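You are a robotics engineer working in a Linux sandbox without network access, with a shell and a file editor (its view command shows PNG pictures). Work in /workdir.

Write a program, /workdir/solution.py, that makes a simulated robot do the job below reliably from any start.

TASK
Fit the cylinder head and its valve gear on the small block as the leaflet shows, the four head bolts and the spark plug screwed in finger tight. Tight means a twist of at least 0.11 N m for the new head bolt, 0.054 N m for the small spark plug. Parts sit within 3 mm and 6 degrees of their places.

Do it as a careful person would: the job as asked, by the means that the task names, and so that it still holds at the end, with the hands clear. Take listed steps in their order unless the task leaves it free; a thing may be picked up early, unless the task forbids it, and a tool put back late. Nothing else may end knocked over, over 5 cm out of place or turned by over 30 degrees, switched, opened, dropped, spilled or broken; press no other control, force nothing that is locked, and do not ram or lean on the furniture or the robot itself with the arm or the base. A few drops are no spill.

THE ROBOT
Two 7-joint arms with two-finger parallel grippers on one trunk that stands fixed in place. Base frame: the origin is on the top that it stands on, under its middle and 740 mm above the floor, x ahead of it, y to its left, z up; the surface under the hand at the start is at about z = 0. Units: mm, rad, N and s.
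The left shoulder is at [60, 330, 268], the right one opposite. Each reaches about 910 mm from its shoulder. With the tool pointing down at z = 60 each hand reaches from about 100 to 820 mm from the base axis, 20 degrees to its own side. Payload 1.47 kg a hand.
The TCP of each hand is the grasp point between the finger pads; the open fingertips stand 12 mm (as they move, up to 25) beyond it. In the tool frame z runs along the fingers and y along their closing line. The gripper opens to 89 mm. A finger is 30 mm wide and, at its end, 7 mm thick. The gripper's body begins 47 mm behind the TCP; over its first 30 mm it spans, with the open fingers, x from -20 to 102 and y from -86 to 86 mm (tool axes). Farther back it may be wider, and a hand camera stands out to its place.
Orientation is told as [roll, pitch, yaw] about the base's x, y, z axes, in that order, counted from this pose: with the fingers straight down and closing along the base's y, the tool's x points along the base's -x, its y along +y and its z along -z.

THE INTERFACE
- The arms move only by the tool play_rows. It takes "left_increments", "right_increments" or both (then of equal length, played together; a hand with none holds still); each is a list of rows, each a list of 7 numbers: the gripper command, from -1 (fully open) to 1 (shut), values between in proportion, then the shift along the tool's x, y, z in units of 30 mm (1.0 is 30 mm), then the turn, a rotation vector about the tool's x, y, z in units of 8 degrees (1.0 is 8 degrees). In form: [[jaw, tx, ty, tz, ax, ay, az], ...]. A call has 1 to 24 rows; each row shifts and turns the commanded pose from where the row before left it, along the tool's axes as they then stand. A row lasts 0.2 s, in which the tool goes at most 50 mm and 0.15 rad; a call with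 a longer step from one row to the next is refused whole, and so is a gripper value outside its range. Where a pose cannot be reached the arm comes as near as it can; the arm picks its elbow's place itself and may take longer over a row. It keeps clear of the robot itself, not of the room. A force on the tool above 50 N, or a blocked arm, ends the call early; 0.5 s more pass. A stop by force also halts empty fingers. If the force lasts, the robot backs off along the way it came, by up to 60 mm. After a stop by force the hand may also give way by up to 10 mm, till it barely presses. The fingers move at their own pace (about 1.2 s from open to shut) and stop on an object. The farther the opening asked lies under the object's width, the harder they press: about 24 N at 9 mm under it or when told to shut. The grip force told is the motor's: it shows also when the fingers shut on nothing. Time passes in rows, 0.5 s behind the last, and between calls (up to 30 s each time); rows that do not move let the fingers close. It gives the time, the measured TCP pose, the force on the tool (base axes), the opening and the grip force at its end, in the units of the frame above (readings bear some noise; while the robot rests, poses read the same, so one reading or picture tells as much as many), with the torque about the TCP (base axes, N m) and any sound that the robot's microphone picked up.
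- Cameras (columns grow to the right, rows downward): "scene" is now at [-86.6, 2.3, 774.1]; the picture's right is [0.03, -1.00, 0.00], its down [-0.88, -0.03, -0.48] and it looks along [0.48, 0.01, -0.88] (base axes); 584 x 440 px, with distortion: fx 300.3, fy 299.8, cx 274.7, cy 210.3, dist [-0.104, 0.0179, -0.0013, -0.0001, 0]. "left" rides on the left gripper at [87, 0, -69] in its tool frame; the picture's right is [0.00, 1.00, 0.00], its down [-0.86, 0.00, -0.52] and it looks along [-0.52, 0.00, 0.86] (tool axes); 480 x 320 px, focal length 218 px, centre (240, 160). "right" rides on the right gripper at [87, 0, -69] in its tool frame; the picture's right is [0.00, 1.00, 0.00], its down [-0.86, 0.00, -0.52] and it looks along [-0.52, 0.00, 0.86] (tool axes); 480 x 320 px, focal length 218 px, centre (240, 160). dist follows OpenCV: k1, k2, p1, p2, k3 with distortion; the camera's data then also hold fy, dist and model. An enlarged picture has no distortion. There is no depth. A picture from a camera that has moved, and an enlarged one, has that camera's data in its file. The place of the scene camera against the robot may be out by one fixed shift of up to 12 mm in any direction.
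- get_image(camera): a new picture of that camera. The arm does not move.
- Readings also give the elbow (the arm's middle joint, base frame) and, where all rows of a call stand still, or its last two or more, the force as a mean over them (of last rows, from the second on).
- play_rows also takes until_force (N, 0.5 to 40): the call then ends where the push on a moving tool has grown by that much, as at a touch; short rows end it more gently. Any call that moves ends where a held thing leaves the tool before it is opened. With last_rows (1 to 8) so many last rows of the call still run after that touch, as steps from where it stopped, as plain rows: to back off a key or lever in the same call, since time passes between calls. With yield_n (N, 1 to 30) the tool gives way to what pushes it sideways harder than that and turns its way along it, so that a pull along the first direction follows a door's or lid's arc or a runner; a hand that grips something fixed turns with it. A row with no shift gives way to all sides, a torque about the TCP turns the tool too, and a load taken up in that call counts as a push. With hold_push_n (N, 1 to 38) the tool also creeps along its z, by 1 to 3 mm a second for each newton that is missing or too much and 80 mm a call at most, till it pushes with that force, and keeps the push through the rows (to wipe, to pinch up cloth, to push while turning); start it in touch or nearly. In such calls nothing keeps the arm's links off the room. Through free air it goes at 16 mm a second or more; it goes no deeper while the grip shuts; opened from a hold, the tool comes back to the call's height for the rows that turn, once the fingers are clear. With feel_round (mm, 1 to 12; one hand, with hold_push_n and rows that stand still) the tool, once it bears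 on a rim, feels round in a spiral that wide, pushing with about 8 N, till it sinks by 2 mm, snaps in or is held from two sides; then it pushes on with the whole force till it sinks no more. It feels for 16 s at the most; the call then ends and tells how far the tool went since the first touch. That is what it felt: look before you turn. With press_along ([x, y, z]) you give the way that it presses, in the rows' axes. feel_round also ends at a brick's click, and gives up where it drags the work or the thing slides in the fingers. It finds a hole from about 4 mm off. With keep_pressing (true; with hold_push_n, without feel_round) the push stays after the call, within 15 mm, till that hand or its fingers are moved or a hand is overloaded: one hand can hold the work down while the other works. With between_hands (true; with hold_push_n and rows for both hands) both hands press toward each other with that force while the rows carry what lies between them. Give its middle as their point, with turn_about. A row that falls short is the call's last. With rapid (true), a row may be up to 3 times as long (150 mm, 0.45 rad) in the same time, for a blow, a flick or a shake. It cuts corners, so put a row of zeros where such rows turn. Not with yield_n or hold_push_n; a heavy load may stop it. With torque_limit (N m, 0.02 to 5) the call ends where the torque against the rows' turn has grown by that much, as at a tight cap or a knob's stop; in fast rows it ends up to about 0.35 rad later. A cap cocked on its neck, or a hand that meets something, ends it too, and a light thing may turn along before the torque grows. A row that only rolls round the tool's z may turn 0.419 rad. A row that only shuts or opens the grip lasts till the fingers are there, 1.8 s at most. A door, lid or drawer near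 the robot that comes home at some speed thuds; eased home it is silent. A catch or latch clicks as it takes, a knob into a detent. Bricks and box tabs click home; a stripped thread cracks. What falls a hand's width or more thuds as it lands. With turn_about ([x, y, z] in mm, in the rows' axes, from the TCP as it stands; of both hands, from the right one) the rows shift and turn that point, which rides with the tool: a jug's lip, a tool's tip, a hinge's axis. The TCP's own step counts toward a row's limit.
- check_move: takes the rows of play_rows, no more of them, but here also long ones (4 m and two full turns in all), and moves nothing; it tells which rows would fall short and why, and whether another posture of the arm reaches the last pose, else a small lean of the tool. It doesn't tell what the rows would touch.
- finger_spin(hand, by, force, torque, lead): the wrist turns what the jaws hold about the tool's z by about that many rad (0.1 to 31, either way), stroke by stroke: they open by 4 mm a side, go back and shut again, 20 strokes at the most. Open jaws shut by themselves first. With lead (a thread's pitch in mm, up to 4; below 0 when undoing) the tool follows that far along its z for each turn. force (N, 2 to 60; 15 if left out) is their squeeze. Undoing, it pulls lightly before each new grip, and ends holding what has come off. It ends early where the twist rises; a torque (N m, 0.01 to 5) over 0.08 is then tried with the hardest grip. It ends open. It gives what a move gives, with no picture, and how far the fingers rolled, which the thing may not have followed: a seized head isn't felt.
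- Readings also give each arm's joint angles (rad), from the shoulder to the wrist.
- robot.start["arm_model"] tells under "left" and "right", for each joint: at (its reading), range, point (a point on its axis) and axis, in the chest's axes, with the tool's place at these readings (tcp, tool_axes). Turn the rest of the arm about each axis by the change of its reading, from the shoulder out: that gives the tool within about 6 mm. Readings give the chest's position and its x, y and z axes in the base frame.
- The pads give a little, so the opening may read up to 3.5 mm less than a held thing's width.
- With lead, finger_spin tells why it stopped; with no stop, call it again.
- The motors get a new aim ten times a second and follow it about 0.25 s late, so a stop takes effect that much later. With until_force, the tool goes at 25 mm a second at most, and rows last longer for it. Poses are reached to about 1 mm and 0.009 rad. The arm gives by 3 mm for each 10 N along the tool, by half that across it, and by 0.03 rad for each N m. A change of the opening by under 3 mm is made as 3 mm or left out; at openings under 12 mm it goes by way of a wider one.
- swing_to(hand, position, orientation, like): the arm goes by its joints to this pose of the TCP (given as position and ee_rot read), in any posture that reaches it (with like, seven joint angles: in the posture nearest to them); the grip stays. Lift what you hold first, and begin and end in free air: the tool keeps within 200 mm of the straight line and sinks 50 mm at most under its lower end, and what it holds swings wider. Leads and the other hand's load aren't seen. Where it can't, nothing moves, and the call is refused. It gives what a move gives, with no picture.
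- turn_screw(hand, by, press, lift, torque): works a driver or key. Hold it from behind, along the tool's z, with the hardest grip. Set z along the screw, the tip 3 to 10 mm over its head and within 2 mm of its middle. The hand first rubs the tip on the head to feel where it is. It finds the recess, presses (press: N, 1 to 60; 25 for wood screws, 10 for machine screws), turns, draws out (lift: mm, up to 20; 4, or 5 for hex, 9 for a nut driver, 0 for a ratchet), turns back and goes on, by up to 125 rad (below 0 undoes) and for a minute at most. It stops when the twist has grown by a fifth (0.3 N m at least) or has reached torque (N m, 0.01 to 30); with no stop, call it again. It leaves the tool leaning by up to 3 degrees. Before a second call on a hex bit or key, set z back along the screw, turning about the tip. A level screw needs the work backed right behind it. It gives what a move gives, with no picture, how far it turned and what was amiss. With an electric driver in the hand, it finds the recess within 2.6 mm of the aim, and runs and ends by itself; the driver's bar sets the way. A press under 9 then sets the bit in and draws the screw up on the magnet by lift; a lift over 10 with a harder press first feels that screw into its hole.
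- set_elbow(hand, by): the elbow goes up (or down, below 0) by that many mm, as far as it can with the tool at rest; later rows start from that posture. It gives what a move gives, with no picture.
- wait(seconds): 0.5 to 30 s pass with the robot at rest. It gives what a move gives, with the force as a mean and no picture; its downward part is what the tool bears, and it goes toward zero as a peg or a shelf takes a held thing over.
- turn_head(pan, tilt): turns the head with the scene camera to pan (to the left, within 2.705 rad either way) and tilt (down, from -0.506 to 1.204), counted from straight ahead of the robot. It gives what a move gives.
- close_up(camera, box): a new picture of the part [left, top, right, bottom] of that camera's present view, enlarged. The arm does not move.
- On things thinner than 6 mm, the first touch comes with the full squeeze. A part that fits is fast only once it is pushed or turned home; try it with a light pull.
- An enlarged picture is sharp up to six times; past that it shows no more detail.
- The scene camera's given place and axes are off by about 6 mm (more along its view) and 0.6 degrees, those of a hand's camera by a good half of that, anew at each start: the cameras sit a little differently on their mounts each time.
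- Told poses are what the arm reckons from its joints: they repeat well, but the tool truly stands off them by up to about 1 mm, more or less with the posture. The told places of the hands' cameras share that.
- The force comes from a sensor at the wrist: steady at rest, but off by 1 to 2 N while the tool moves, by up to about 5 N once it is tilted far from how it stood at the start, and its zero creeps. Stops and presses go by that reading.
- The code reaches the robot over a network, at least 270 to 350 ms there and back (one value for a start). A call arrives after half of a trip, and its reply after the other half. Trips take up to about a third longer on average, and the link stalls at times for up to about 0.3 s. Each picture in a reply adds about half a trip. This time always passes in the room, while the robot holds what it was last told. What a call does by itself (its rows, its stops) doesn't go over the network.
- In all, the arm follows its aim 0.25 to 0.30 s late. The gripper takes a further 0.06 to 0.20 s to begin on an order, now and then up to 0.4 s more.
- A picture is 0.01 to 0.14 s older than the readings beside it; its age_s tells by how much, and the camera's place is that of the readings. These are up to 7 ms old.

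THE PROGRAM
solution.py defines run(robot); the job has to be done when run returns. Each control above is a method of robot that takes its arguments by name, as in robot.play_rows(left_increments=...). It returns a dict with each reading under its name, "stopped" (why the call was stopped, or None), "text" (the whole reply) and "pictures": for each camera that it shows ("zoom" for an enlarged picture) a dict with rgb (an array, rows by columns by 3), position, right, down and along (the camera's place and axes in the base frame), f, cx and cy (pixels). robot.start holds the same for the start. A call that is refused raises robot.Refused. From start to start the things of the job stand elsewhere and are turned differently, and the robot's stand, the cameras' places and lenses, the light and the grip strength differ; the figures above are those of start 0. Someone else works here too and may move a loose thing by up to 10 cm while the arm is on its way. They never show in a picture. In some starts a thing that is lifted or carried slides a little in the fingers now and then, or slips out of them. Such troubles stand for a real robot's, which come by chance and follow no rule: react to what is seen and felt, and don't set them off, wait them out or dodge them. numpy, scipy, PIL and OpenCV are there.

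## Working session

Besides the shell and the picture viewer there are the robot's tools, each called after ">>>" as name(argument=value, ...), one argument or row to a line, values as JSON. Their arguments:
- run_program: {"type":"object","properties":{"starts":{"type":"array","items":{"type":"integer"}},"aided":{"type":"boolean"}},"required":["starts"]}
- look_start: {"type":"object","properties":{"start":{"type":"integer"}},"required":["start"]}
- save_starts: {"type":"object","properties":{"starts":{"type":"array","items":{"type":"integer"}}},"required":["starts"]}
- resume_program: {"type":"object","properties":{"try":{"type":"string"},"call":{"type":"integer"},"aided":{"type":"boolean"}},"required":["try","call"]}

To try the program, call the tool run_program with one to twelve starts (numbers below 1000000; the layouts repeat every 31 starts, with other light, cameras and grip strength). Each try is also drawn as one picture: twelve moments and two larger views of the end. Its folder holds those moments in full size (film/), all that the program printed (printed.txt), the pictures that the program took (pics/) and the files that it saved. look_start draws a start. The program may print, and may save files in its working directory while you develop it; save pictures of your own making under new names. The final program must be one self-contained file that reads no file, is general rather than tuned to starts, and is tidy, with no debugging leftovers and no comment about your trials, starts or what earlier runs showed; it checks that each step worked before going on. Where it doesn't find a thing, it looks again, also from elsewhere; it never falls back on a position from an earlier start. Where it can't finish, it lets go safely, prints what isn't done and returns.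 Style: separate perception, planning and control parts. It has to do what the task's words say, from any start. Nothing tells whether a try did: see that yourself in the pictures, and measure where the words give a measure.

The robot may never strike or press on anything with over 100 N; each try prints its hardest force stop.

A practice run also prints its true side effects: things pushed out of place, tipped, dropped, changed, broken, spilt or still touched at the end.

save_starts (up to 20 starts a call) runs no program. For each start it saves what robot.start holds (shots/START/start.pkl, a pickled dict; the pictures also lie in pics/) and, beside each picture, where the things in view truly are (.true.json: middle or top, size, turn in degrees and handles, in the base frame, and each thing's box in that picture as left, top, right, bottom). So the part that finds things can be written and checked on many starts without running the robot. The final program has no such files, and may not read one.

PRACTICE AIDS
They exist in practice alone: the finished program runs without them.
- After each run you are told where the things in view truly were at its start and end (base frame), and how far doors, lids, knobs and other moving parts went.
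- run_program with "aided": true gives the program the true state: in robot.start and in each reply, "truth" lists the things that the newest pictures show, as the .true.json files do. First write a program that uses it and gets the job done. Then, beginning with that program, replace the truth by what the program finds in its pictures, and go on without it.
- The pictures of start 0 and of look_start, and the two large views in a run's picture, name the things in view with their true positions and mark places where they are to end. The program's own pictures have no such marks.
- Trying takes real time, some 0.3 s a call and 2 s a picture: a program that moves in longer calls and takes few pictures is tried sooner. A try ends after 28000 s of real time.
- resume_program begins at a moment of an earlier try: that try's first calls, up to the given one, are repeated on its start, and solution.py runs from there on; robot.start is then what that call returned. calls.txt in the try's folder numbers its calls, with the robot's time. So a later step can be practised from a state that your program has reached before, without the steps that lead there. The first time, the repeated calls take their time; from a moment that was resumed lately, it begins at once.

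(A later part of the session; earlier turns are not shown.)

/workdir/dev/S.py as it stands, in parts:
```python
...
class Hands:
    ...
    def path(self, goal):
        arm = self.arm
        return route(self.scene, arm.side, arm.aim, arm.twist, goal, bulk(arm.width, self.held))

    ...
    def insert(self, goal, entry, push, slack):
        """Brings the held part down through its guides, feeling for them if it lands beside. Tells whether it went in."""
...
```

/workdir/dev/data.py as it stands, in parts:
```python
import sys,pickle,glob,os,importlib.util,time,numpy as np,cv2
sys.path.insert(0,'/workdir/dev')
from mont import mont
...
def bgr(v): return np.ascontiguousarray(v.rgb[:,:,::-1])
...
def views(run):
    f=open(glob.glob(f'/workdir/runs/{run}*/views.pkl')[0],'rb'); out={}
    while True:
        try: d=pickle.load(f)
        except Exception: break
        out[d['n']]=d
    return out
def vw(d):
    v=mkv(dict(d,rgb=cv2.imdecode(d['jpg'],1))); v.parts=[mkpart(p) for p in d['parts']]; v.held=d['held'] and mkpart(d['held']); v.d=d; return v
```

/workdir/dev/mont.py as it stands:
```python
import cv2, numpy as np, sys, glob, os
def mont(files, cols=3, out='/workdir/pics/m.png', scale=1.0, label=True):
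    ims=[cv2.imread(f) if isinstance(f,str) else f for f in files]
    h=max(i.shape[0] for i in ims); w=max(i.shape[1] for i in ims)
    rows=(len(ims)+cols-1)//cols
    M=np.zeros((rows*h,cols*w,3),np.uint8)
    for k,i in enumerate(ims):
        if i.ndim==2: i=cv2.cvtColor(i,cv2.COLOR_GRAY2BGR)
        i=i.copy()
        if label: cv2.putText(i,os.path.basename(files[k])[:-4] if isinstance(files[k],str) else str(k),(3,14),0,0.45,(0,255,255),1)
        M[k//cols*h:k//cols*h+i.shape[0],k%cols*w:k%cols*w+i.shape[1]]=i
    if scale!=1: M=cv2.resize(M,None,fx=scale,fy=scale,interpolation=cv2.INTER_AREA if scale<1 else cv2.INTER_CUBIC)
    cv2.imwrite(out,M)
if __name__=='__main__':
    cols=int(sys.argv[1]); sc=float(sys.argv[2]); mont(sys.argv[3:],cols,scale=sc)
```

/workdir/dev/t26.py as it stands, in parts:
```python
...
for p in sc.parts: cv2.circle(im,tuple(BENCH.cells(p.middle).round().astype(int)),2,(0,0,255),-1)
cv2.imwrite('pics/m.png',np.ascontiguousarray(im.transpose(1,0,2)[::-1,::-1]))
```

>>> run_program(
  starts=[0,1,6,7,8,10,11,12,13,14,17,18],
  aided=true,
)

```text
start 0: the program ran to its end; ended at 1807 s after 792 calls; force stops 0; side effects: none; picture: runs/024_start0/film.png
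truly, at the start (base frame, mm): head dowel middle [208.0, -68.0, 12.0], turned 165.0 degrees; head gasket middle [379.0, 169.0, 15.0], turned -101.0 degrees; small cylinder head middle [203.0, 218.0, 23.0], turned -145.0 degrees; valve spring middle [478.0, -379.0, 11.0], turned -134.0 degrees; bucket tappet middle [297.0, -427.0, 8.0], turned 126.0 degrees; valve spring middle [234.0, -126.0, 11.0], turned -9.0 degrees; bucket tappet middle [353.0, -342.0, 8.0], turned -39.0 degrees; short camshaft middle [312.0, 454.0, 17.0], turned 2.0 degrees; camshaft cap middle [494.0, 225.0, 7.0], turned -9.0 degrees; camshaft cap middle [411.0, 307.0, 7.0], turned -21.0 degrees; head washer middle [325.0, -164.0, 16.0], turned -69.0 degrees; head washer middle [340.0, -203.0, 16.0], turned -69.0 degrees; head washer middle [355.0, -242.0, 16.0], turned -69.0 degrees; head washer middle [369.0, -281.0, 16.0], turned -69.0 degrees; new head bolt middle [488.0, -184.0, 49.0], turned -86.0 degrees; new head bolt middle [491.0, -232.0, 49.0], turned -69.0 degrees
truly, at the end (base frame, mm): head dowel middle [370.0, 25.0, 80.0], turned -169.0 degrees; head dowel middle [300.0, -44.0, 80.0], turned 146.0 degrees; head gasket middle [334.0, -20.0, 81.0], turned -90.0 degrees; small cylinder head middle [335.0, -19.0, 105.0], turned -90.0 degrees; valve spring middle [335.0, -34.0, 105.0], turned 22.0 degrees; bucket tappet middle [335.0, -33.0, 110.0], turned -134.0 degrees; valve spring middle [335.0, -5.0, 105.0], turned -13.0 degrees; bucket tappet middle [335.0, -5.0, 110.0], turned 51.0 degrees; short camshaft middle [335.0, -16.0, 127.0], turned -90.0 degrees; camshaft cap middle [335.0, -57.0, 135.0], turned -90.0 degrees; camshaft cap middle [335.0, 19.0, 135.0], turned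 -90.0 degrees; head washer middle [315.0, 17.0, 143.0], turned 93.0 degrees; head washer middle [355.0, -58.0, 143.0], turned 177.0 degrees; head washer middle [315.0, -59.0, 143.0], turned 5.0 degrees; head washer middle [355.0, 18.0, 143.0], turned 107.0 degrees; new head bolt middle [315.0, 18.0, 114.0], turned 11.0 degrees
Trying again: the bolt slipped out of the fingers.

start 1: the program ran to its end; ended at 2001 s after 922 calls; force stops 0; side effects: none; picture: runs/024_start1/film.png
truly, at the start (base frame, mm): head dowel middle [360.0, -341.0, 12.0], turned 115.0 degrees; head dowel middle [368.0, -456.0, 12.0], turned -173.0 degrees; head gasket middle [326.0, 199.0, 15.0], turned -79.0 degrees; small cylinder head middle [166.0, 111.0, 23.0], turned -112.0 degrees; valve spring middle [81.0, -217.0, 11.0], turned 144.0 degrees; bucket tappet middle [132.0, -46.0, 8.0], turned 179.0 degrees; valve spring middle [416.0, 115.0, 11.0], turned 63.0 degrees; bucket tappet middle [436.0, -94.0, 8.0], turned -25.0 degrees; short camshaft middle [204.0, 395.0, 17.0], turned 32.0 degrees; camshaft cap middle [445.0, 260.0, 7.0], turned 51.0 degrees; camshaft cap middle [481.0, 344.0, 7.0], turned 42.0 degrees; head washer middle [425.0, -182.0, 16.0], turned -90.0 degrees; head washer middle [425.0, -224.0, 16.0], turned -90.0 degrees; head washer middle [425.0, -266.0, 16.0], turned -90.0 degrees; head washer middle [425.0, -308.0, 16.0], turned -90.0 degrees; new head bolt middle [488.0, -203.0, 49.0], turned -87.0 degrees
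truly, at the end (base frame, mm): head dowel middle [300.0, -44.0, 80.0], turned -153.0 degrees; head gasket middle [335.0, -20.0, 81.0], turned -90.0 degrees; small cylinder head middle [335.0, -21.0, 105.0], turned -90.0 degrees; bucket tappet middle [335.0, -7.0, 110.0], turned -166.0 degrees; valve spring middle [335.0, -7.0, 105.0], turned 21.0 degrees; bucket tappet middle [335.0, -35.0, 110.0], turned 125.0 degrees; short camshaft middle [335.0, -19.0, 128.0], turned -90.0 degrees; camshaft cap middle [335.0, -59.0, 135.0], turned -90.0 degrees; camshaft cap middle [335.0, 17.0, 135.0], turned -90.0 degrees; head washer middle [315.0, -59.0, 143.0], turned 68.0 degrees; head washer middle [355.0, 18.0, 143.0], turned 5.0 degrees; head washer middle [316.0, 18.0, 143.0], turned 172.0 degrees; head washer middle [355.0, -58.0, 143.0], turned 135.0 degrees; new head bolt middle [355.0, -58.0, 114.0], turned -45.0 degrees; new head bolt middle [315.0, -58.0, 114.0], turned -45.0 degrees; new head bolt middle [315.0, 18.0, 114.0], turned -48.0 degrees

start 6: the program ran to its end; ended at 1807 s after 779 calls; force stops 0; side effects: none; picture: runs/024_start6/film.png
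truly, at the start (base frame, mm): head dowel middle [392.0, 115.0, 12.0], turned 169.0 degrees; head gasket middle [377.0, 334.0, 15.0], turned -93.0 degrees; small cylinder head middle [198.0, 362.0, 23.0], turned -2.0 degrees; valve spring middle [325.0, -198.0, 11.0], turned -87.0 degrees; bucket tappet middle [202.0, 113.0, 8.0], turned 86.0 degrees; valve spring middle [261.0, 274.0, 11.0], turned -149.0 degrees; bucket tappet middle [427.0, 40.0, 8.0], turned 135.0 degrees; short camshaft middle [342.0, 473.0, 26.0], turned -110.0 degrees; camshaft cap middle [281.0, 637.0, 7.0], turned 134.0 degrees; head washer middle [374.0, -2.0, 16.0], turned -92.0 degrees; head washer middle [372.0, -44.0, 16.0], turned -92.0 degrees; head washer middle [370.0, -86.0, 16.0], turned -92.0 degrees; head washer middle [368.0, -127.0, 16.0], turned -92.0 degrees; new head bolt middle [440.0, -64.0, 49.0], turned -88.0 degrees; new head bolt middle [442.0, -112.0, 49.0], turned -71.0 degrees; new head bolt middle [444.0, -160.0, 49.0], turned -54.0 degrees
truly, at the end (base frame, mm): head dowel middle [250.0, 106.0, 80.0], turned 124.0 degrees; head gasket middle [285.0, 130.0, 81.0], turned -90.0 degrees; small cylinder head middle [285.0, 131.0, 105.0], turned -90.0 degrees; bucket tappet middle [286.0, 145.0, 110.0], turned 166.0 degrees; short camshaft middle [285.0, 134.0, 128.0], turned -90.0 degrees; camshaft cap middle [285.0, 93.0, 135.0], turned 90.0 degrees; camshaft cap middle [286.0, 169.0, 135.0], turned -90.0 degrees; head washer middle [305.0, 167.0, 143.0], turned -60.0 degrees; head washer middle [265.0, 168.0, 143.0], turned -38.0 degrees; head washer middle [305.0, 92.0, 143.0], turned 73.0 degrees; head washer middle [265.0, 92.0, 143.0], turned 60.0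 degrees; new head bolt middle [265.0, 92.0, 114.0], turned -106.0 degrees; new head bolt middle [305.0, 168.0, 114.0], turned -105.0 degrees; new head bolt middle [265.0, 168.0, 114.0], turned -48.0 degrees; new head bolt middle [305.0, 92.0, 114.0], turned -50.0 degrees; small spark plug middle [258.0, 131.0, 127.0], turned -54.0 degrees

start 7: the program ran to its end; ended at 1957 s after 852 calls; force stops 0; side effects: none; picture: runs/024_start7/film.png
truly, at the start (base frame, mm): head dowel middle [268.0, -168.0, 12.0], turned 53.0 degrees; head gasket middle [409.0, 406.0, 15.0], turned -94.0 degrees; small cylinder head middle [402.0, 601.0, 23.0], turned -43.0 degrees; bucket tappet middle [185.0, 265.0, 8.0], turned -173.0 degrees; valve spring middle [138.0, 240.0, 11.0], turned 95.0 degrees; bucket tappet middle [424.0, 237.0, 8.0], turned -127.0 degrees; head washer middle [355.0, 94.0, 16.0], turned -81.0 degrees; head washer middle [362.0, 53.0, 16.0], turned -81.0 degrees; head washer middle [368.0, 11.0, 16.0], turned -81.0 degrees; head washer middle [375.0, -30.0, 16.0], turned -81.0 degrees; new head bolt middle [447.0, 59.0, 49.0], turned -93.0 degrees; new head bolt middle [445.0, 11.0, 49.0], turned -76.0 degrees; new head bolt middle [443.0, -37.0, 49.0], turned -59.0 degrees; new head bolt middle [441.0, -85.0, 49.0], turned -42.0 degrees; small spark plug middle [278.0, -21.0, 43.0], turned -91.0 degrees; gasket rest middle [409.0, 406.0, 7.0], turned -94.0 degrees
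truly, at the end (base frame, mm): head dowel middle [250.0, 206.0, 80.0], turned -64.0 degrees; head gasket middle [285.0, 230.0, 81.0], turned -90.0 degrees; small cylinder head middle [286.0, 230.0, 105.0], turned -90.0 degrees; bucket tappet middle [286.0, 244.0, 110.0], turned -127.0 degrees; short camshaft middle [286.0, 233.0, 127.0], turned -90.0 degrees; camshaft cap middle [285.0, 192.0, 135.0], turned 90.0 degrees; camshaft cap middle [286.0, 268.0, 135.0], turned 90.0 degrees; head washer middle [265.0, 192.0, 143.0], turned 3.0 degrees; head washer middle [265.0, 268.0, 143.0], turned 151.0 degrees; new head bolt middle [305.0, 192.0, 114.0], turned -48.0 degrees; new head bolt middle [305.0, 268.0, 114.0], turned -45.0 degrees; new head bolt middle [265.0, 192.0, 114.0], turned -103.0 degrees; new head bolt middle [265.0, 268.0, 114.0], turned 13.0 degrees; small spark plug middle [259.0, 230.0, 127.0], turned -59.0 degrees; camshaft cradle middle [271.0, 580.0, 14.0], turned -89.0 degrees; pin rack middle [250.0, -705.0, 8.0], turned -90.0 degrees
Trying again: the fingers met something.
Trying again: the fingers met something.

start 8: the program ran to its end; ended at 2120 s after 951 calls; force stops 12, the hardest at 78 N; side effects: none; picture: runs/024_start8/film.png
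truly, at the start (base frame, mm): head dowel middle [432.0, -110.0, 12.0], turned -54.0 degrees; head gasket middle [402.0, 173.0, 15.0], turned -72.0 degrees; small cylinder head middle [142.0, 175.0, 23.0], turned 153.0 degrees; valve spring middle [188.0, -236.0, 11.0], turned 82.0 degrees; bucket tappet middle [359.0, -194.0, 8.0], turned 7.0 degrees; valve spring middle [484.0, -10.0, 11.0], turned 37.0 degrees; bucket tappet middle [63.0, -204.0, 8.0], turned 85.0 degrees; short camshaft middle [475.0, 305.0, 17.0], turned -177.0 degrees; camshaft cap middle [301.0, 464.0, 7.0], turned -38.0 degrees; camshaft cap middle [406.0, 422.0, 7.0], turned 113.0 degrees; head washer middle [424.0, -190.0, 16.0], turned -96.0 degrees; head washer middle [420.0, -232.0, 16.0], turned -96.0 degrees; head washer middle [416.0, -273.0, 16.0], turned -96.0 degrees; head washer middle [412.0, -315.0, 16.0], turned -96.0 degrees; new head bolt middle [490.0, -207.0, 49.0], turned -90.0 degrees; new head bolt middle [489.0, -255.0, 49.0], turned -73.0 degrees
truly, at the end (base frame, mm): head dowel middle [300.0, -44.0, 80.0], turned -79.0 degrees; head gasket middle [335.0, -21.0, 81.0], turned -90.0 degrees; small cylinder head middle [335.0, -20.0, 105.0], turned -89.0 degrees; bucket tappet middle [335.0, -6.0, 110.0], turned 67.0 degrees; valve spring middle [335.0, -6.0, 105.0], turned 79.0 degrees; bucket tappet middle [335.0, -34.0, 110.0], turned 83.0 degrees; short camshaft middle [335.0, -17.0, 127.0], turned -89.0 degrees; camshaft cap middle [334.0, 17.0, 135.0], turned -90.0 degrees; camshaft cap middle [335.0, -58.0, 135.0], turned 91.0 degrees; head washer middle [315.0, -58.0, 143.0], turned 90.0 degrees; head washer middle [355.0, 18.0, 143.0], turned 12.0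 degrees; head washer middle [355.0, -59.0, 143.0], turned 124.0 degrees; head washer middle [315.0, 17.0, 143.0], turned 169.0 degrees; new head bolt middle [355.0, -58.0, 114.0], turned -44.0 degrees; new head bolt middle [315.0, -58.0, 114.0], turned -44.0 degrees; new head bolt middle [355.0, 18.0, 114.0], turned 19.0 degrees
Trying again: the fingers missed the tappet.
Trying again: the bolt slipped out of the fingers.
Trying again: the bolt slipped out of the fingers.
Trying again: the right arm did not get through.
Trying again: the left arm did not get through.
Trying again: the right arm did not get through.
Trying again: the left arm did not get through.
Trying again: the left arm did not get through.
Trying again: the right arm did not get through.
Trying again: the bolt is not where it was.
Trying again: the right arm did not get through.

start 10: the program ran to its end; ended at 2150 s after 932 calls; force stops 0; side effects: none; picture: runs/024_start10/film.png
truly, at the start (base frame, mm): head dowel middle [445.0, -204.0, 12.0], turned -122.0 degrees; head dowel middle [472.0, -652.0, 12.0], turned 51.0 degrees; head gasket middle [431.0, 5.0, 15.0], turned -80.0 degrees; small cylinder head middle [123.0, -80.0, 23.0], turned 67.0 degrees; valve spring middle [197.0, -269.0, 11.0], turned -85.0 degrees; bucket tappet middle [560.0, -568.0, 8.0], turned -76.0 degrees; valve spring middle [238.0, -222.0, 11.0], turned 124.0 degrees; short camshaft middle [218.0, 208.0, 17.0], turned -117.0 degrees; camshaft cap middle [428.0, -138.0, 7.0], turned -151.0 degrees; camshaft cap middle [570.0, 122.0, 7.0], turned -8.0 degrees; head washer middle [430.0, -361.0, 16.0], turned -98.0 degrees; head washer middle [424.0, -403.0, 16.0], turned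 -98.0 degrees; head washer middle [418.0, -445.0, 16.0], turned -98.0 degrees; head washer middle [413.0, -486.0, 16.0], turned -98.0 degrees; new head bolt middle [498.0, -358.0, 49.0], turned -91.0 degrees; new head bolt middle [496.0, -406.0, 49.0], turned -74.0 degrees
truly, at the end (base frame, mm): head dowel middle [370.0, -175.0, 80.0], turned -11.0 degrees; head dowel middle [300.0, -244.0, 80.0], turned 124.0 degrees; head gasket middle [335.0, -220.0, 81.0], turned -90.0 degrees; small cylinder head middle [335.0, -219.0, 105.0], turned -90.0 degrees; valve spring middle [335.0, -233.0, 105.0], turned 118.0 degrees; bucket tappet middle [335.0, -205.0, 110.0], turned 44.0 degrees; valve spring middle [335.0, -205.0, 105.0], turned -126.0 degrees; bucket tappet middle [335.0, -233.0, 110.0], turned -167.0 degrees; short camshaft middle [335.0, -215.0, 127.0], turned -90.0 degrees; camshaft cap middle [335.0, -257.0, 135.0], turned -90.0 degrees; camshaft cap middle [335.0, -181.0, 135.0], turned 90.0 degrees; head washer middle [315.0, -183.0, 143.0], turned -92.0 degrees; head washer middle [355.0, -258.0, 143.0], turned 40.0 degrees; head washer middle [315.0, -259.0, 143.0], turned 43.0 degrees; head washer middle [355.0, -182.0, 143.0], turned 102.0 degrees; new head bolt middle [355.0, -258.0, 114.0], turned -43.0 degrees
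Trying again: the head has moved.
Trying again: the head is not where it was.
Trying again: the tappet has moved.

start 11: the program ran to its end; ended at 1908 s after 837 calls; force stops 0; side effects: none; picture: runs/024_start11/film.png
truly, at the start (base frame, mm): head dowel middle [456.0, -22.0, 12.0], turned 47.0 degrees; head dowel middle [279.0, -420.0, 12.0], turned -176.0 degrees; head gasket middle [416.0, 89.0, 15.0], turned -121.0 degrees; small cylinder head middle [153.0, -70.0, 23.0], turned 126.0 degrees; valve spring middle [90.0, -215.0, 11.0], turned -104.0 degrees; bucket tappet middle [571.0, -422.0, 8.0], turned -65.0 degrees; valve spring middle [415.0, -109.0, 11.0], turned -102.0 degrees; bucket tappet middle [553.0, -376.0, 8.0], turned -43.0 degrees; short camshaft middle [128.0, 147.0, 17.0], turned -44.0 degrees; camshaft cap middle [458.0, 329.0, 7.0], turned 133.0 degrees; camshaft cap middle [588.0, 296.0, 7.0], turned 25.0 degrees; head washer middle [425.0, -282.0, 16.0], turned -90.0 degrees; head washer middle [425.0, -324.0, 16.0], turned -90.0 degrees; head washer middle [425.0, -366.0, 16.0], turned -90.0 degrees; head washer middle [425.0, -408.0, 16.0], turned -90.0 degrees; new head bolt middle [495.0, -283.0, 49.0], turned -91.0 degrees
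truly, at the end (base frame, mm): head dowel middle [370.0, -75.0, 80.0], turned 59.0 degrees; head dowel middle [300.0, -144.0, 80.0], turned -119.0 degrees; head gasket middle [335.0, -120.0, 81.0], turned -90.0 degrees; small cylinder head middle [336.0, -120.0, 105.0], turned -90.0 degrees; valve spring middle [336.0, -106.0, 105.0], turned 174.0 degrees; bucket tappet middle [336.0, -133.0, 110.0], turned 47.0 degrees; short camshaft middle [335.0, -117.0, 127.0], turned -90.0 degrees; camshaft cap middle [336.0, -82.0, 135.0], turned 90.0 degrees; camshaft cap middle [335.0, -158.0, 135.0], turned 90.0 degrees; head washer middle [355.0, -82.0, 143.0], turned -16.0 degrees; head washer middle [315.0, -82.0, 143.0], turned 89.0 degrees; head washer middle [315.0, -158.0, 143.0], turned 66.0 degrees; new head bolt middle [315.0, -158.0, 114.0], turned -44.0 degrees; new head bolt middle [315.0, -82.0, 114.0], turned -48.0 degrees; new head bolt middle [355.0, -158.0, 114.0], turned -48.0 degrees; new head bolt middle [355.0, -82.0, 114.0], turned 13.0 degrees

start 12: the program ran to its end; ended at 1878 s after 810 calls; force stops 0; side effects: none; picture: runs/024_start12/film.png
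truly, at the start (base frame, mm): head dowel middle [483.0, 124.0, 12.0], turned 155.0 degrees; head dowel middle [460.0, -3.0, 12.0], turned 159.0 degrees; head gasket middle [403.0, 294.0, 15.0], turned -102.0 degrees; small cylinder head middle [192.0, 217.0, 23.0], turned 133.0 degrees; valve spring middle [215.0, -9.0, 11.0], turned 147.0 degrees; bucket tappet middle [160.0, 24.0, 8.0], turned -121.0 degrees; valve spring middle [334.0, -34.0, 11.0], turned -160.0 degrees; bucket tappet middle [125.0, -141.0, 8.0], turned -160.0 degrees; short camshaft middle [384.0, 583.0, 17.0], turned -39.0 degrees; camshaft cap middle [577.0, 456.0, 7.0], turned 4.0 degrees; head washer middle [414.0, -73.0, 16.0], turned -93.0 degrees; head washer middle [412.0, -115.0, 16.0], turned -93.0 degrees; head washer middle [410.0, -157.0, 16.0], turned -93.0 degrees; head washer middle [408.0, -199.0, 16.0], turned -93.0 degrees; new head bolt middle [495.0, -121.0, 49.0], turned -93.0 degrees; new head bolt middle [492.0, -169.0, 49.0], turned -76.0 degrees
truly, at the end (base frame, mm): head dowel middle [300.0, 56.0, 80.0], turned -102.0 degrees; head gasket middle [335.0, 80.0, 81.0], turned -90.0 degrees; small cylinder head middle [336.0, 79.0, 105.0], turned -90.0 degrees; bucket tappet middle [335.0, 93.0, 110.0], turned -136.0 degrees; bucket tappet middle [336.0, 66.0, 110.0], turned -144.0 degrees; short camshaft middle [336.0, 82.0, 127.0], turned -90.0 degrees; camshaft cap middle [335.0, 41.0, 135.0], turned 90.0 degrees; camshaft cap middle [336.0, 118.0, 135.0], turned 90.0 degrees; head washer middle [315.0, 42.0, 143.0], turned 0.0 degrees; new head bolt middle [315.0, 42.0, 114.0], turned -105.0 degrees; new head bolt middle [355.0, 118.0, 114.0], turned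 -105.0 degrees; new head bolt middle [315.0, 118.0, 114.0], turned -48.0 degrees; new head bolt middle [355.0, 42.0, 114.0], turned 13.0 degrees; small spark plug middle [309.0, 79.0, 127.0], turned -26.0 degrees

start 13: the program ran to its end; ended at 1964 s after 872 calls; force stops 0; side effects: none; picture: runs/024_start13/film.png
truly, at the start (base frame, mm): head dowel middle [267.0, -126.0, 12.0], turned 115.0 degrees; head dowel middle [474.0, -356.0, 12.0], turned 75.0 degrees; head gasket middle [430.0, 235.0, 15.0], turned -90.0 degrees; small cylinder head middle [308.0, 285.0, 23.0], turned -5.0 degrees; valve spring middle [153.0, 68.0, 11.0], turned -106.0 degrees; bucket tappet middle [215.0, -118.0, 8.0], turned -91.0 degrees; valve spring middle [202.0, 29.0, 11.0], turned 145.0 degrees; bucket tappet middle [165.0, -279.0, 8.0], turned 103.0 degrees; short camshaft middle [221.0, 238.0, 17.0], turned -90.0 degrees; camshaft cap middle [223.0, 465.0, 7.0], turned 131.0 degrees; head washer middle [388.0, -183.0, 16.0], turned -79.0 degrees; head washer middle [396.0, -224.0, 16.0], turned -79.0 degrees; head washer middle [403.0, -266.0, 16.0], turned -79.0 degrees; head washer middle [411.0, -307.0, 16.0], turned -79.0 degrees; new head bolt middle [500.0, -123.0, 49.0], turned -90.0 degrees; new head bolt middle [500.0, -171.0, 49.0], turned -73.0 degrees
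truly, at the end (base frame, mm): head dowel middle [300.0, 6.0, 80.0], turned 146.0 degrees; head gasket middle [334.0, 30.0, 81.0], turned -90.0 degrees; small cylinder head middle [334.0, 31.0, 105.0], turned -90.0 degrees; bucket tappet middle [335.0, 45.0, 110.0], turned -75.0 degrees; bucket tappet middle [335.0, 16.0, 110.0], turned -16.0 degrees; short camshaft middle [334.0, 34.0, 127.0], turned -90.0 degrees; camshaft cap middle [335.0, -7.0, 135.0], turned -90.0 degrees; camshaft cap middle [335.0, 69.0, 135.0], turned 91.0 degrees; head washer middle [315.0, -8.0, 143.0], turned 1.0 degrees; new head bolt middle [315.0, 68.0, 114.0], turned -47.0 degrees; new head bolt middle [355.0, 68.0, 114.0], turned -46.0 degrees; new head bolt middle [355.0, -8.0, 114.0], turned -48.0 degrees; new head bolt middle [315.0, -8.0, 114.0], turned 16.0 degrees; small spark plug middle [307.0, 31.0, 127.0], turned -63.0 degrees
Trying again: the spring has moved.
Trying again: the spring is not where it was.

start 14: the program ran to its end; ended at 438 s after 291 calls; force stops 0; side effects: none; picture: runs/024_start14/film.png
truly, at the start (base frame, mm): head dowel middle [549.0, -326.0, 12.0], turned 55.0 degrees; head gasket middle [386.0, 169.0, 15.0], turned -94.0 degrees; small cylinder head middle [154.0, 107.0, 23.0], turned 64.0 degrees; valve spring middle [366.0, -80.0, 11.0], turned -85.0 degrees; bucket tappet middle [354.0, -419.0, 8.0], turned 37.0 degrees; valve spring middle [365.0, -177.0, 11.0], turned -160.0 degrees; bucket tappet middle [438.0, -420.0, 8.0], turned -14.0 degrees; short camshaft middle [199.0, 254.0, 26.0], turned -95.0 degrees; camshaft cap middle [439.0, 310.0, 7.0], turned -22.0 degrees; camshaft cap middle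 [371.0, 303.0, 7.0], turned 98.0 degrees; head washer middle [385.0, -233.0, 16.0], turned -91.0 degrees; head washer middle [384.0, -275.0, 16.0], turned -91.0 degrees; head washer middle [384.0, -317.0, 16.0], turned -91.0 degrees; head washer middle [383.0, -359.0, 16.0], turned -91.0 degrees; new head bolt middle [450.0, -223.0, 49.0], turned -90.0 degrees; new head bolt middle [450.0, -271.0, 49.0], turned -73.0 degrees
truly, at the end (base frame, mm): head dowel middle [549.0, -326.0, 12.0], turned 55.0 degrees; head gasket middle [386.0, 169.0, 15.0], turned -94.0 degrees; small cylinder head middle [154.0, 107.0, 23.0], turned 64.0 degrees; valve spring middle [366.0, -80.0, 11.0], turned -85.0 degrees; bucket tappet middle [354.0, -419.0, 8.0], turned 37.0 degrees; valve spring middle [365.0, -177.0, 11.0], turned -160.0 degrees; bucket tappet middle [438.0, -420.0, 8.0], turned -14.0 degrees; short camshaft middle [199.0, 254.0, 26.0], turned -95.0 degrees; camshaft cap middle [439.0, 310.0, 7.0], turned -22.0 degrees; camshaft cap middle [371.0, 303.0, 7.0], turned 98.0 degrees; head washer middle [385.0, -233.0, 16.0], turned -91.0 degrees; head washer middle [384.0, -275.0, 16.0], turned -91.0 degrees; head washer middle [384.0, -317.0, 16.0], turned -91.0 degrees; head washer middle [383.0, -359.0, 16.0], turned -91.0 degrees; new head bolt middle [450.0, -223.0, 49.0], turned -90.0 degrees; new head bolt middle [450.0, -271.0, 49.0], turned -73.0 degrees
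Trying again: the dowel is not where it was.
Trying again: the fingers missed the dowel.
Trying again: the dowel is not where it was.
Trying again: the dowel is not where it was.
Trying again: the dowel is not where it was.
Trying again: the dowel is not where it was.
Trying again: the fingers missed the dowel.
Trying again: the dowel is not where it was.
Trying again: the dowel is not where it was.
Stopped: the dowel could not be fitted. Not done: fit a dowel; fit a dowel; fit a gasket; fit a head; fit a spring; fit a spring; fit a tappet; fit a tappet; fit a camshaft; fit a cap; fit a cap; fit a washer; fit a washer; fit a washer; fit a washer; fit a bolt; fit a bolt; fit a bolt; fit a bolt; fit a plug.

start 17: the program ran to its end; ended at 1929 s after 864 calls; force stops 0; side effects: none; picture: runs/024_start17/film.png
truly, at the start (base frame, mm): head dowel middle [333.0, -127.0, 12.0], turned -6.0 degrees; head dowel middle [242.0, -107.0, 12.0], turned -22.0 degrees; head gasket middle [378.0, 224.0, 15.0], turned -109.0 degrees; small cylinder head middle [115.0, 54.0, 23.0], turned 92.0 degrees; valve spring middle [413.0, -384.0, 11.0], turned -82.0 degrees; bucket tappet middle [522.0, -278.0, 8.0], turned -66.0 degrees; valve spring middle [439.0, -50.0, 11.0], turned 34.0 degrees; bucket tappet middle [146.0, -40.0, 8.0], turned 144.0 degrees; short camshaft middle [87.0, 167.0, 17.0], turned 178.0 degrees; camshaft cap middle [418.0, 370.0, 7.0], turned -55.0 degrees; camshaft cap middle [217.0, 310.0, 7.0], turned -2.0 degrees; head washer middle [286.0, -193.0, 16.0], turned -127.0 degrees; head washer middle [261.0, -227.0, 16.0], turned -127.0 degrees; head washer middle [236.0, -261.0, 16.0], turned -127.0 degrees; head washer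 middle [211.0, -295.0, 16.0], turned -127.0 degrees; new head bolt middle [450.0, -123.0, 49.0], turned -90.0 degrees
truly, at the end (base frame, mm): head dowel middle [320.0, 75.0, 80.0], turned 10.0 degrees; head dowel middle [250.0, 6.0, 80.0], turned -23.0 degrees; head gasket middle [285.0, 30.0, 81.0], turned -90.0 degrees; small cylinder head middle [285.0, 29.0, 105.0], turned -90.0 degrees; valve spring middle [285.0, 15.0, 105.0], turned 20.0 degrees; bucket tappet middle [285.0, 16.0, 110.0], turned 23.0 degrees; valve spring middle [284.0, 43.0, 105.0], turned 28.0 degrees; bucket tappet middle [285.0, 43.0, 110.0], turned 160.0 degrees; short camshaft middle [285.0, 33.0, 127.0], turned -90.0 degrees; camshaft cap middle [285.0, 67.0, 135.0], turned -90.0 degrees; camshaft cap middle [285.0, -8.0, 135.0], turned -89.0 degrees; head washer middle [305.0, 68.0, 143.0], turned -60.0 degrees; head washer middle [265.0, -8.0, 143.0], turned 145.0 degrees; new head bolt middle [265.0, 68.0, 114.0], turned 11.0 degrees; new head bolt middle [305.0, -8.0, 114.0], turned -107.0 degrees; new head bolt middle [265.0, -8.0, 114.0], turned 16.0 degrees

start 18: the program ran to its end; ended at 1468 s after 774 calls; force stops 0; side effects: none; picture: runs/024_start18/film.png
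truly, at the start (base frame, mm): head dowel middle [323.0, -44.0, 20.0], turned 43.0 degrees; head gasket middle [389.0, 224.0, 15.0], turned -84.0 degrees; small cylinder head middle [73.0, 206.0, 23.0], turned -170.0 degrees; valve spring middle [309.0, -341.0, 11.0], turned -80.0 degrees; bucket tappet middle [560.0, -120.0, 8.0], turned -47.0 degrees; valve spring middle [475.0, -333.0, 11.0], turned -178.0 degrees; bucket tappet middle [290.0, -195.0, 8.0], turned 106.0 degrees; short camshaft middle [441.0, 490.0, 17.0], turned -110.0 degrees; camshaft cap middle [204.0, 342.0, 7.0], turned -83.0 degrees; camshaft cap middle [220.0, 159.0, 7.0], turned -51.0 degrees; head washer middle [365.0, -159.0, 16.0], turned -101.0 degrees; head washer middle [358.0, -200.0, 16.0], turned -101.0 degrees; head washer middle [350.0, -241.0, 16.0], turned -101.0 degrees; head washer middle [342.0, -282.0, 16.0], turned -101.0 degrees; new head bolt middle [435.0, -143.0, 49.0], turned -90.0 degrees; new head bolt middle [435.0, -191.0, 49.0], turned -73.0 degrees
truly, at the end (base frame, mm): head gasket middle [284.0, 29.0, 81.0], turned -90.0 degrees; small cylinder head middle [73.0, 206.0, 23.0], turned -170.0 degrees; valve spring middle [309.0, -341.0, 11.0], turned -80.0 degrees; bucket tappet middle [560.0, -120.0, 8.0], turned -47.0 degrees; valve spring middle [475.0, -333.0, 11.0], turned -178.0 degrees; bucket tappet middle [290.0, -195.0, 8.0], turned 106.0 degrees; short camshaft middle [441.0, 490.0, 17.0], turned -110.0 degrees; camshaft cap middle [204.0, 342.0, 7.0], turned -83.0 degrees; camshaft cap middle [220.0, 159.0, 7.0], turned -51.0 degrees; head washer middle [365.0, -159.0, 16.0], turned -101.0 degrees; head washer middle [358.0, -200.0,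 16.0], turned -101.0 degrees; head washer middle [350.0, -241.0, 16.0], turned -101.0 degrees; head washer middle [342.0, -282.0, 16.0], turned -101.0 degrees; new head bolt middle [435.0, -143.0, 49.0], turned -90.0 degrees; new head bolt middle [435.0, -191.0, 49.0], turned -73.0 degrees; new head bolt middle [435.0, -239.0, 49.0], turned -56.0 degrees
Trying again: no way to take the head.
Trying again: no way to take the head.
Trying again: no way to take the head.
Trying again: no way to take the head.
Trying again: no way to take the head.
Trying again: no way to take the head.
Trying again: no way to take the head.
Trying again: no way to take the head.
Trying again: no way to take the head.
Trying again: no way to take the head.
Stopped: the head could not be fitted. Not done: fit a head; fit a spring; fit a spring; fit a tappet; fit a tappet; fit a camshaft; fit a cap; fit a cap; fit a washer; fit a washer; fit a washer; fit a washer; fit a bolt; fit a bolt; fit a bolt; fit a bolt; fit a plug.
```

```bash
cd /workdir; for s in 0 1 6 7 8 10 11 12 13 14 17 18; do echo "== $s"; grep -E "bearings|SETBACK|SURVEY|SEEK|SLID|AGAIN|NOT SEEN|CRASH|END|DEFEAT|out of reach|SPOT" runs/024_start$s/log.txt | cut -c1-170 | head -14; done
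```

```text
== 0
 118   132  251 bearings [('right', array([335., -20.,   0.]), -90.0), ('left', array([334.9, -20.2,   0. ]), -89.8)] missing []
 588   833 1104 SETBACK the bolt slipped out of the fingers
 595   837 1110 SEEK bolt [ 497. -327.  115.] True [array([ 488., -184.,   48.]), array([ 491., -232.,   48.]), array([ 494., -280.,   48.]), array([ 496., -328.,   48.])
 792  1807 1984 END []
== 1
 118   133  262 bearings [('right', array([334.4, -19.7,   0. ]), -90.0), ('left', array([334.6, -21. ,   0. ]), -90.2)] missing []
 404   578  711   placed #140 camshaft off[0.3 0.6 2.2] roll97.5 true[-0.2  0.9 -0.2] t100 AGAIN
 458   662  810   placed #162 camshaft off[ 0.7 -0.3  0.6] roll27.5 true[0.7 1.3 0.4] t28 AGAIN
 635   911 1064   placed #216 washer off[ 0.9 -2.2  0. ] roll0.0 true[-0.   1.6 -0.5] t0 AGAIN
 922  2000 2083 END []
== 6
 119   143  254 bearings [('right', array([284.7, 129.6,   0. ]), -90.0), ('left', array([285., 130.,   0.]), -90.0)] missing []
 217   298  347   SLID #88 [ 9.2 -0.3 -4.4] [-0.  19.9 -0. ] true[0.4 0.9 0.8] t18
 445   637  750   SLID #155 [2.6 0.  0.5] [ 0.  12.6  0. ] true[1.1 0.6 0.6] t4
 779  1807 1772 END []
== 7
 117   146  253 bearings [('right', array([284.8, 229.2,   0. ]), -89.9), ('left', array([285. , 230.1,   0. ]), -89.9)] missing []
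 157   229  295    play_rows l ['until_force'] at[256. 318.  71.] STOP=None | left hand out of reach, approached as far as the arm can: row 2 (row 2: the arm would meet t
 158   230  295 SETBACK the fingers met something
 171   249  305    play_rows l ['until_force'] at[256. 318.  69.] STOP=None | left hand out of reach, approached as far as the arm can: row 3 (row 3: the arm would meet t
 172   250  306 SETBACK the fingers met something
 371   564  628 way tappet left lean45 hold1 tw93 open34 g[ -7. -12.  31.] crowd8 SPOT[ 240. -140.    0.]
 852  1956 1912 END []
== 8
 118   142  253 bearings [('right', array([334.8, -20.5,   0. ]), -90.1), ('left', array([335.8, -19.3,   0. ]), -90.0)] missing []
 319   454  524 SETBACK the fingers missed the tappet
 326   458  528 SEEK tappet [  63. -205.    8.] True [array([ 112., -124.,    8.])]
 601   859  980 SETBACK the bolt slipped out of the fingers
 608   862  986 SEEK bolt [403. -35. 180.] True [array([ 489., -208.,   48.]), array([ 489., -304.,   48.]), array([ 489., -256.,   48.]), array([476., -13.,   7.])]
 679   974 1053 SETBACK the bolt slipped out of the fingers
 686   978 1058 SEEK bolt [ 489. -207.  114.] True [array([476., -13.,   7.]), array([ 489., -208.,   48.])]
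 723  1037 1090 SETBACK the right arm did not get through
 738  1067 1103 SETBACK the left arm did not get through
 753  1097 1146 SETBACK the right arm did not get through
 768  1130 1194 SETBACK the left arm did not get through
 780  1151 1205 SETBACK the left arm did not get through
 795  1182 1219 SETBACK the right arm did not get through
 806  1197 1230 SEEK bolt [476. -12.   7.] True [array([486., -16.,   7.])]
== 10
 117   135  258 bearings [('right', array([ 334.9, -219.1,    0. ]), -90.1), ('left', array([ 335.3, -219.8,    0. ]), -90.0)] missing []
 207   292  342 SETBACK the head has moved
 217   299  349 SEEK head [123. -79.  23.] True [array([  96., -168.,   23.])]
 217   299  349 SETBACK the head is not where it was
 362   522  810   placed #125 tappet off[ 6.  -0.7  0. ] roll0.0 true[0.9 4.1 7.9] t18 AGAIN
 371   533  818 SETBACK the tappet has moved
 480   714 1058   placed #164 camshaft off[-0.6  0.3  0.9] roll-75.0 true[-0.2 -0.8 -0.9] t77 AGAIN
 617   917 1327   placed #211 washer off[-1.8  0.4  0. ] roll0.0 true[-0.1 -1.5 -0.5] t0 AGAIN
 932  2150 3284 END []
== 11
 118   137  257 bearings [('right', array([ 334.7, -119.7,    0. ]), -89.9), ('left', array([ 334.8, -120.7,    0. ]), -90.1)] missing []
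 399   574  699   placed #140 camshaft off[ 0.3 -0.3  1. ] roll7.5 true[-0.   0.3  0. ] t6 AGAIN
 837  1908 1864 END []
== 12
 118   141  248 bearings [('right', array([334.9,  80.5,   0. ]), -90.0), ('left', array([333.9,  80.4,   0. ]), -89.9)] missing []
 541   773  912   placed #179 washer off[ 1.9 -0.2  0. ] roll0.0 true[ 0.6 -0.1 -0.5] t0 AGAIN
 810  1878 1914 END []
== 13
 118   141  244 bearings [('right', array([334.6,  30.5,   0. ]), -90.1), ('left', array([336.1,  29.2,   0. ]), -90.3)] missing []
 270   375  425 SETBACK the spring has moved
 280   382  431 SEEK spring [202.  29.  11.] True [array([180., -27.,  11.])]
 280   382  431 SETBACK the spring is not where it was
 414   578  742   placed #147 camshaft off[-0.4 -0.1  0.7] roll-77.5 true[-0.9  0.6 -0.7] t77 AGAIN
 533   770 1108   placed #187 cap off[-1.2 -1.4  0. ] roll0.0 true[-0.4  0.4  0. ] t0 AGAIN
 872  1964 2249 END []
== 14
 118   145  258 bearings [('right', array([284.8, -70.1,   0. ]), -90.0), ('left', array([285.8, -70. ,   0. ]), -90.2)] missing [('gasket', 1), ('dowel', 1)]
 145   220  291   NOT SEEN #67 dowel true[-0.2 -0.4  0. ] t0
 151   223  297 SEEK dowel [320. -25.  68.] True [array([344., -75.,  13.])]
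 167   247  313 SEEK dowel [344. -75.  13.] True [array([ 409., -210.,    5.]), array([231., -64.,  20.])]
 167   247  313 SETBACK the dowel is not where it was
 180   274  327 SETBACK the fingers missed the dowel
 187   279  332 SEEK dowel [230. -65.  20.] True [array([ 409., -210.,    5.]), array([239.,  13.,  20.])]
 203   297  344 SEEK dowel [239.  13.  20.] True [array([ 409., -210.,    5.]), array([396.,   8.,   5.])]
 203   297  344 SETBACK the dowel is not where it was
 213   312  353 SEEK dowel [396.   8.   5.] True [array([ 409., -210.,    5.]), array([ 341., -130.,   20.])]
 213   312  353 SETBACK the dowel is not where it was
 223   324  361 SEEK dowel [ 341. -130.   20.] True [array([ 409., -210.,    5.]), array([ 194., -162.,   12.])]
 223   324  361 SETBACK the dowel is not where it was
 233   335  368 SEEK dowel [ 194. -162.   12.] True [array([ 409., -210.,    5.]), array([231., -70.,  20.])]
== 17
 118   135  256 bearings [('right', array([285.3,  30.1,   0. ]), -89.8), ('left', array([284.2,  30. ,   0. ]), -89.9)] missing []
 422   596  697   placed #148 camshaft off[-0.5 -0.1  0.9] roll-75.0 true[-0.1  0.1 -0.9] t77 AGAIN
 864  1929 1925 END []
== 18
 118   133  252 bearings [('right', array([285.8,  29.9,   0. ]), -89.8), ('left', array([284.8,  29.8,   0. ]), -90.1)] missing []
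 256   376  377 SETBACK no way to take the head
 309   483  428 SETBACK no way to take the head
 369   611  485 SETBACK no way to take the head
 422   720  536 SETBACK no way to take the head
 482   846  597 SETBACK no way to take the head
 541   972  657 SETBACK no way to take the head
 601  1100  717 SETBACK no way to take the head
 654  1209  770 SETBACK no way to take the head
 707  1319  820 SETBACK no way to take the head
 774  1468  886 SETBACK no way to take the head
 774  1468  886 DEFEAT the head could not be fitted
 774  1468  886 END ['fit a head', 'fit a spring', 'fit a spring', 'fit a tappet', 'fit a tappet', 'fit a camshaft', 'fit a cap', 'fit a cap', 'fit a washer', 'fit a wash
```

```bash
cd /workdir; head -24 runs/024_start14/log.txt | cut -c1-200; python3 - <<'E'
import sys; sys.path.insert(0,'/workdir/dev')
from data import *
V=views('024_start14')
print([(n,d['side'][0],d['who'][0:2]) for n,d in V.items() if 44<n<70])
ims=[]
for n in (2,4,26,28,60,61,64,65,66,67,68,69):
    v=vw(V[n]); im=bgr(v); cv2.putText(im,str(n),(5,20),0,0.6,(0,255,255),2); ims.append(cv2.resize(im,(400,267)))
cv2.imwrite('pics/m.png',np.vstack([np.hstack(ims[i:i+4]) for i in range(0,12,4)]))
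print(V[60]['wood'],V[2]['wood'],V[50]['wood'])
E
```

```text
 118   145  258 bearings [('right', array([284.8, -70.1,   0. ]), -90.0), ('left', array([285.8, -70. ,   0. ]), -90.2)] missing [('gasket', 1), ('dowel', 1)]
 125   193  274   examined #61 dowel [122.5 -99.3  12. ] true[0.5 0.3 0. ] t0
 127   193  275 way dowel right lean0 hold0 tw0 open22 g[ 0.  0. 39.] crowd0 seat tilt0
 130   198  277   confirmed #62 [122.5 -99.3  12. ] true[0.5 0.3 0. ] t0
 134   205  281   gripped #63 dowel [122.4 -99.3  12. ] w10.0 F[0.1 0.2 0.3] true[-0.4  0.3  0. ] t0
 136   207  283   lifted #64 dowel [122.6 -99.6  42.5] w10.0 F[0.3 0.1 0.1] true[ 0.4  0.6 -0.5] t0
 138   210  285   entry #65 dowel [320.  -24.8  95.8] w10.0 F[ 0.4 -0.1 -0.2] true[ 0.  -0.2  0.2] t0
 139   214  287   lowered left=0.1 aside[0.5 0.4]
 145   220  291   NOT SEEN #67 dowel true[-0.2 -0.4  0. ] t0
 151   223  297 SEEK dowel [320. -25.  68.] True [array([344., -75.,  13.])]
 167   247  313 SEEK dowel [344. -75.  13.] True [array([ 409., -210.,    5.]), array([231., -64.,  20.])]
 167   247  313 SETBACK the dowel is not where it was
 171   258  319   examined #81 dowel [230.  -65.1  20. ] true?
 173   258  322 way dowel right lean0 hold0 tw-59 open22 g[-11.   0.  39.] crowd91 seat tilt0
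 176   266  324   confirmed #82 [230.  -65.1  20. ] true?
 180   274  327 SETBACK the fingers missed the dowel
 187   279  332 SEEK dowel [230. -65.  20.] True [array([ 409., -210.,    5.]), array([239.,  13.,  20.])]
 203   297  344 SEEK dowel [239.  13.  20.] True [array([ 409., -210.,    5.]), array([396.,   8.,   5.])]
 203   297  344 SETBACK the dowel is not where it was
 213   312  353 SEEK dowel [396.   8.   5.] True [array([ 409., -210.,    5.]), array([ 341., -130.,   20.])]
 213   312  353 SETBACK the dowel is not where it was
 223   324  361 SEEK dowel [ 341. -130.   20.] True [array([ 409., -210.,    5.]), array([ 194., -162.,   12.])]
 223   324  361 SETBACK the dowel is not where it was
 233   335  368 SEEK dowel [ 194. -162.   12.] True [array([ 409., -210.,    5.]), array([231., -70.,  20.])]
[(45, 'r', ['overview', 'sweep_bench']), (46, 'r', ['overview', 'sweep_bench']), (47, 'r', ['overview', 'sweep_bench']), (48, 'r', ['overview', 'sweep_bench']), (49, 'r', ['calibrate', 'get_bearings']), (50, 'r', ['calibrate', 'get_bearings']), (51, 'r', ['calibrate', 'get_bearings']), (52, 'r', ['calibrate', 'get_bearings']), (53, 'r', ['calibrate', 'get_bearings']), (54, 'r', ['calibrate', 'get_bearings']), (55, 'l', ['calibrate', 'get_bearings']), (56, 'l', ['calibrate', 'get_bearings']), (57, 'l', ['calibrate', 'get_bearings']), (58, 'l', ['calibrate', 'get_bearings']), (59, 'l', ['calibrate', 'get_bearings']), (60, 'l', ['calibrate', 'get_bearings']), (61, 'r', ['look_at', 'examine']), (62, 'r', ['confirm', 'fill']), (63, 'r', ['_held', '_rise']), (64, 'r', ['_held', '_rise']), (65, 'r', ['_held', '<lambda>']), (66, 'r', ['look_at', 'look_over']), (67, 'r', ['look_over', 'inspect']), (68, 'r', ['overview', 'seek']), (69, 'r', ['overview', 'seek'])]
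[ 0.55 -0.07] None [ 0.55 -0.07]
```

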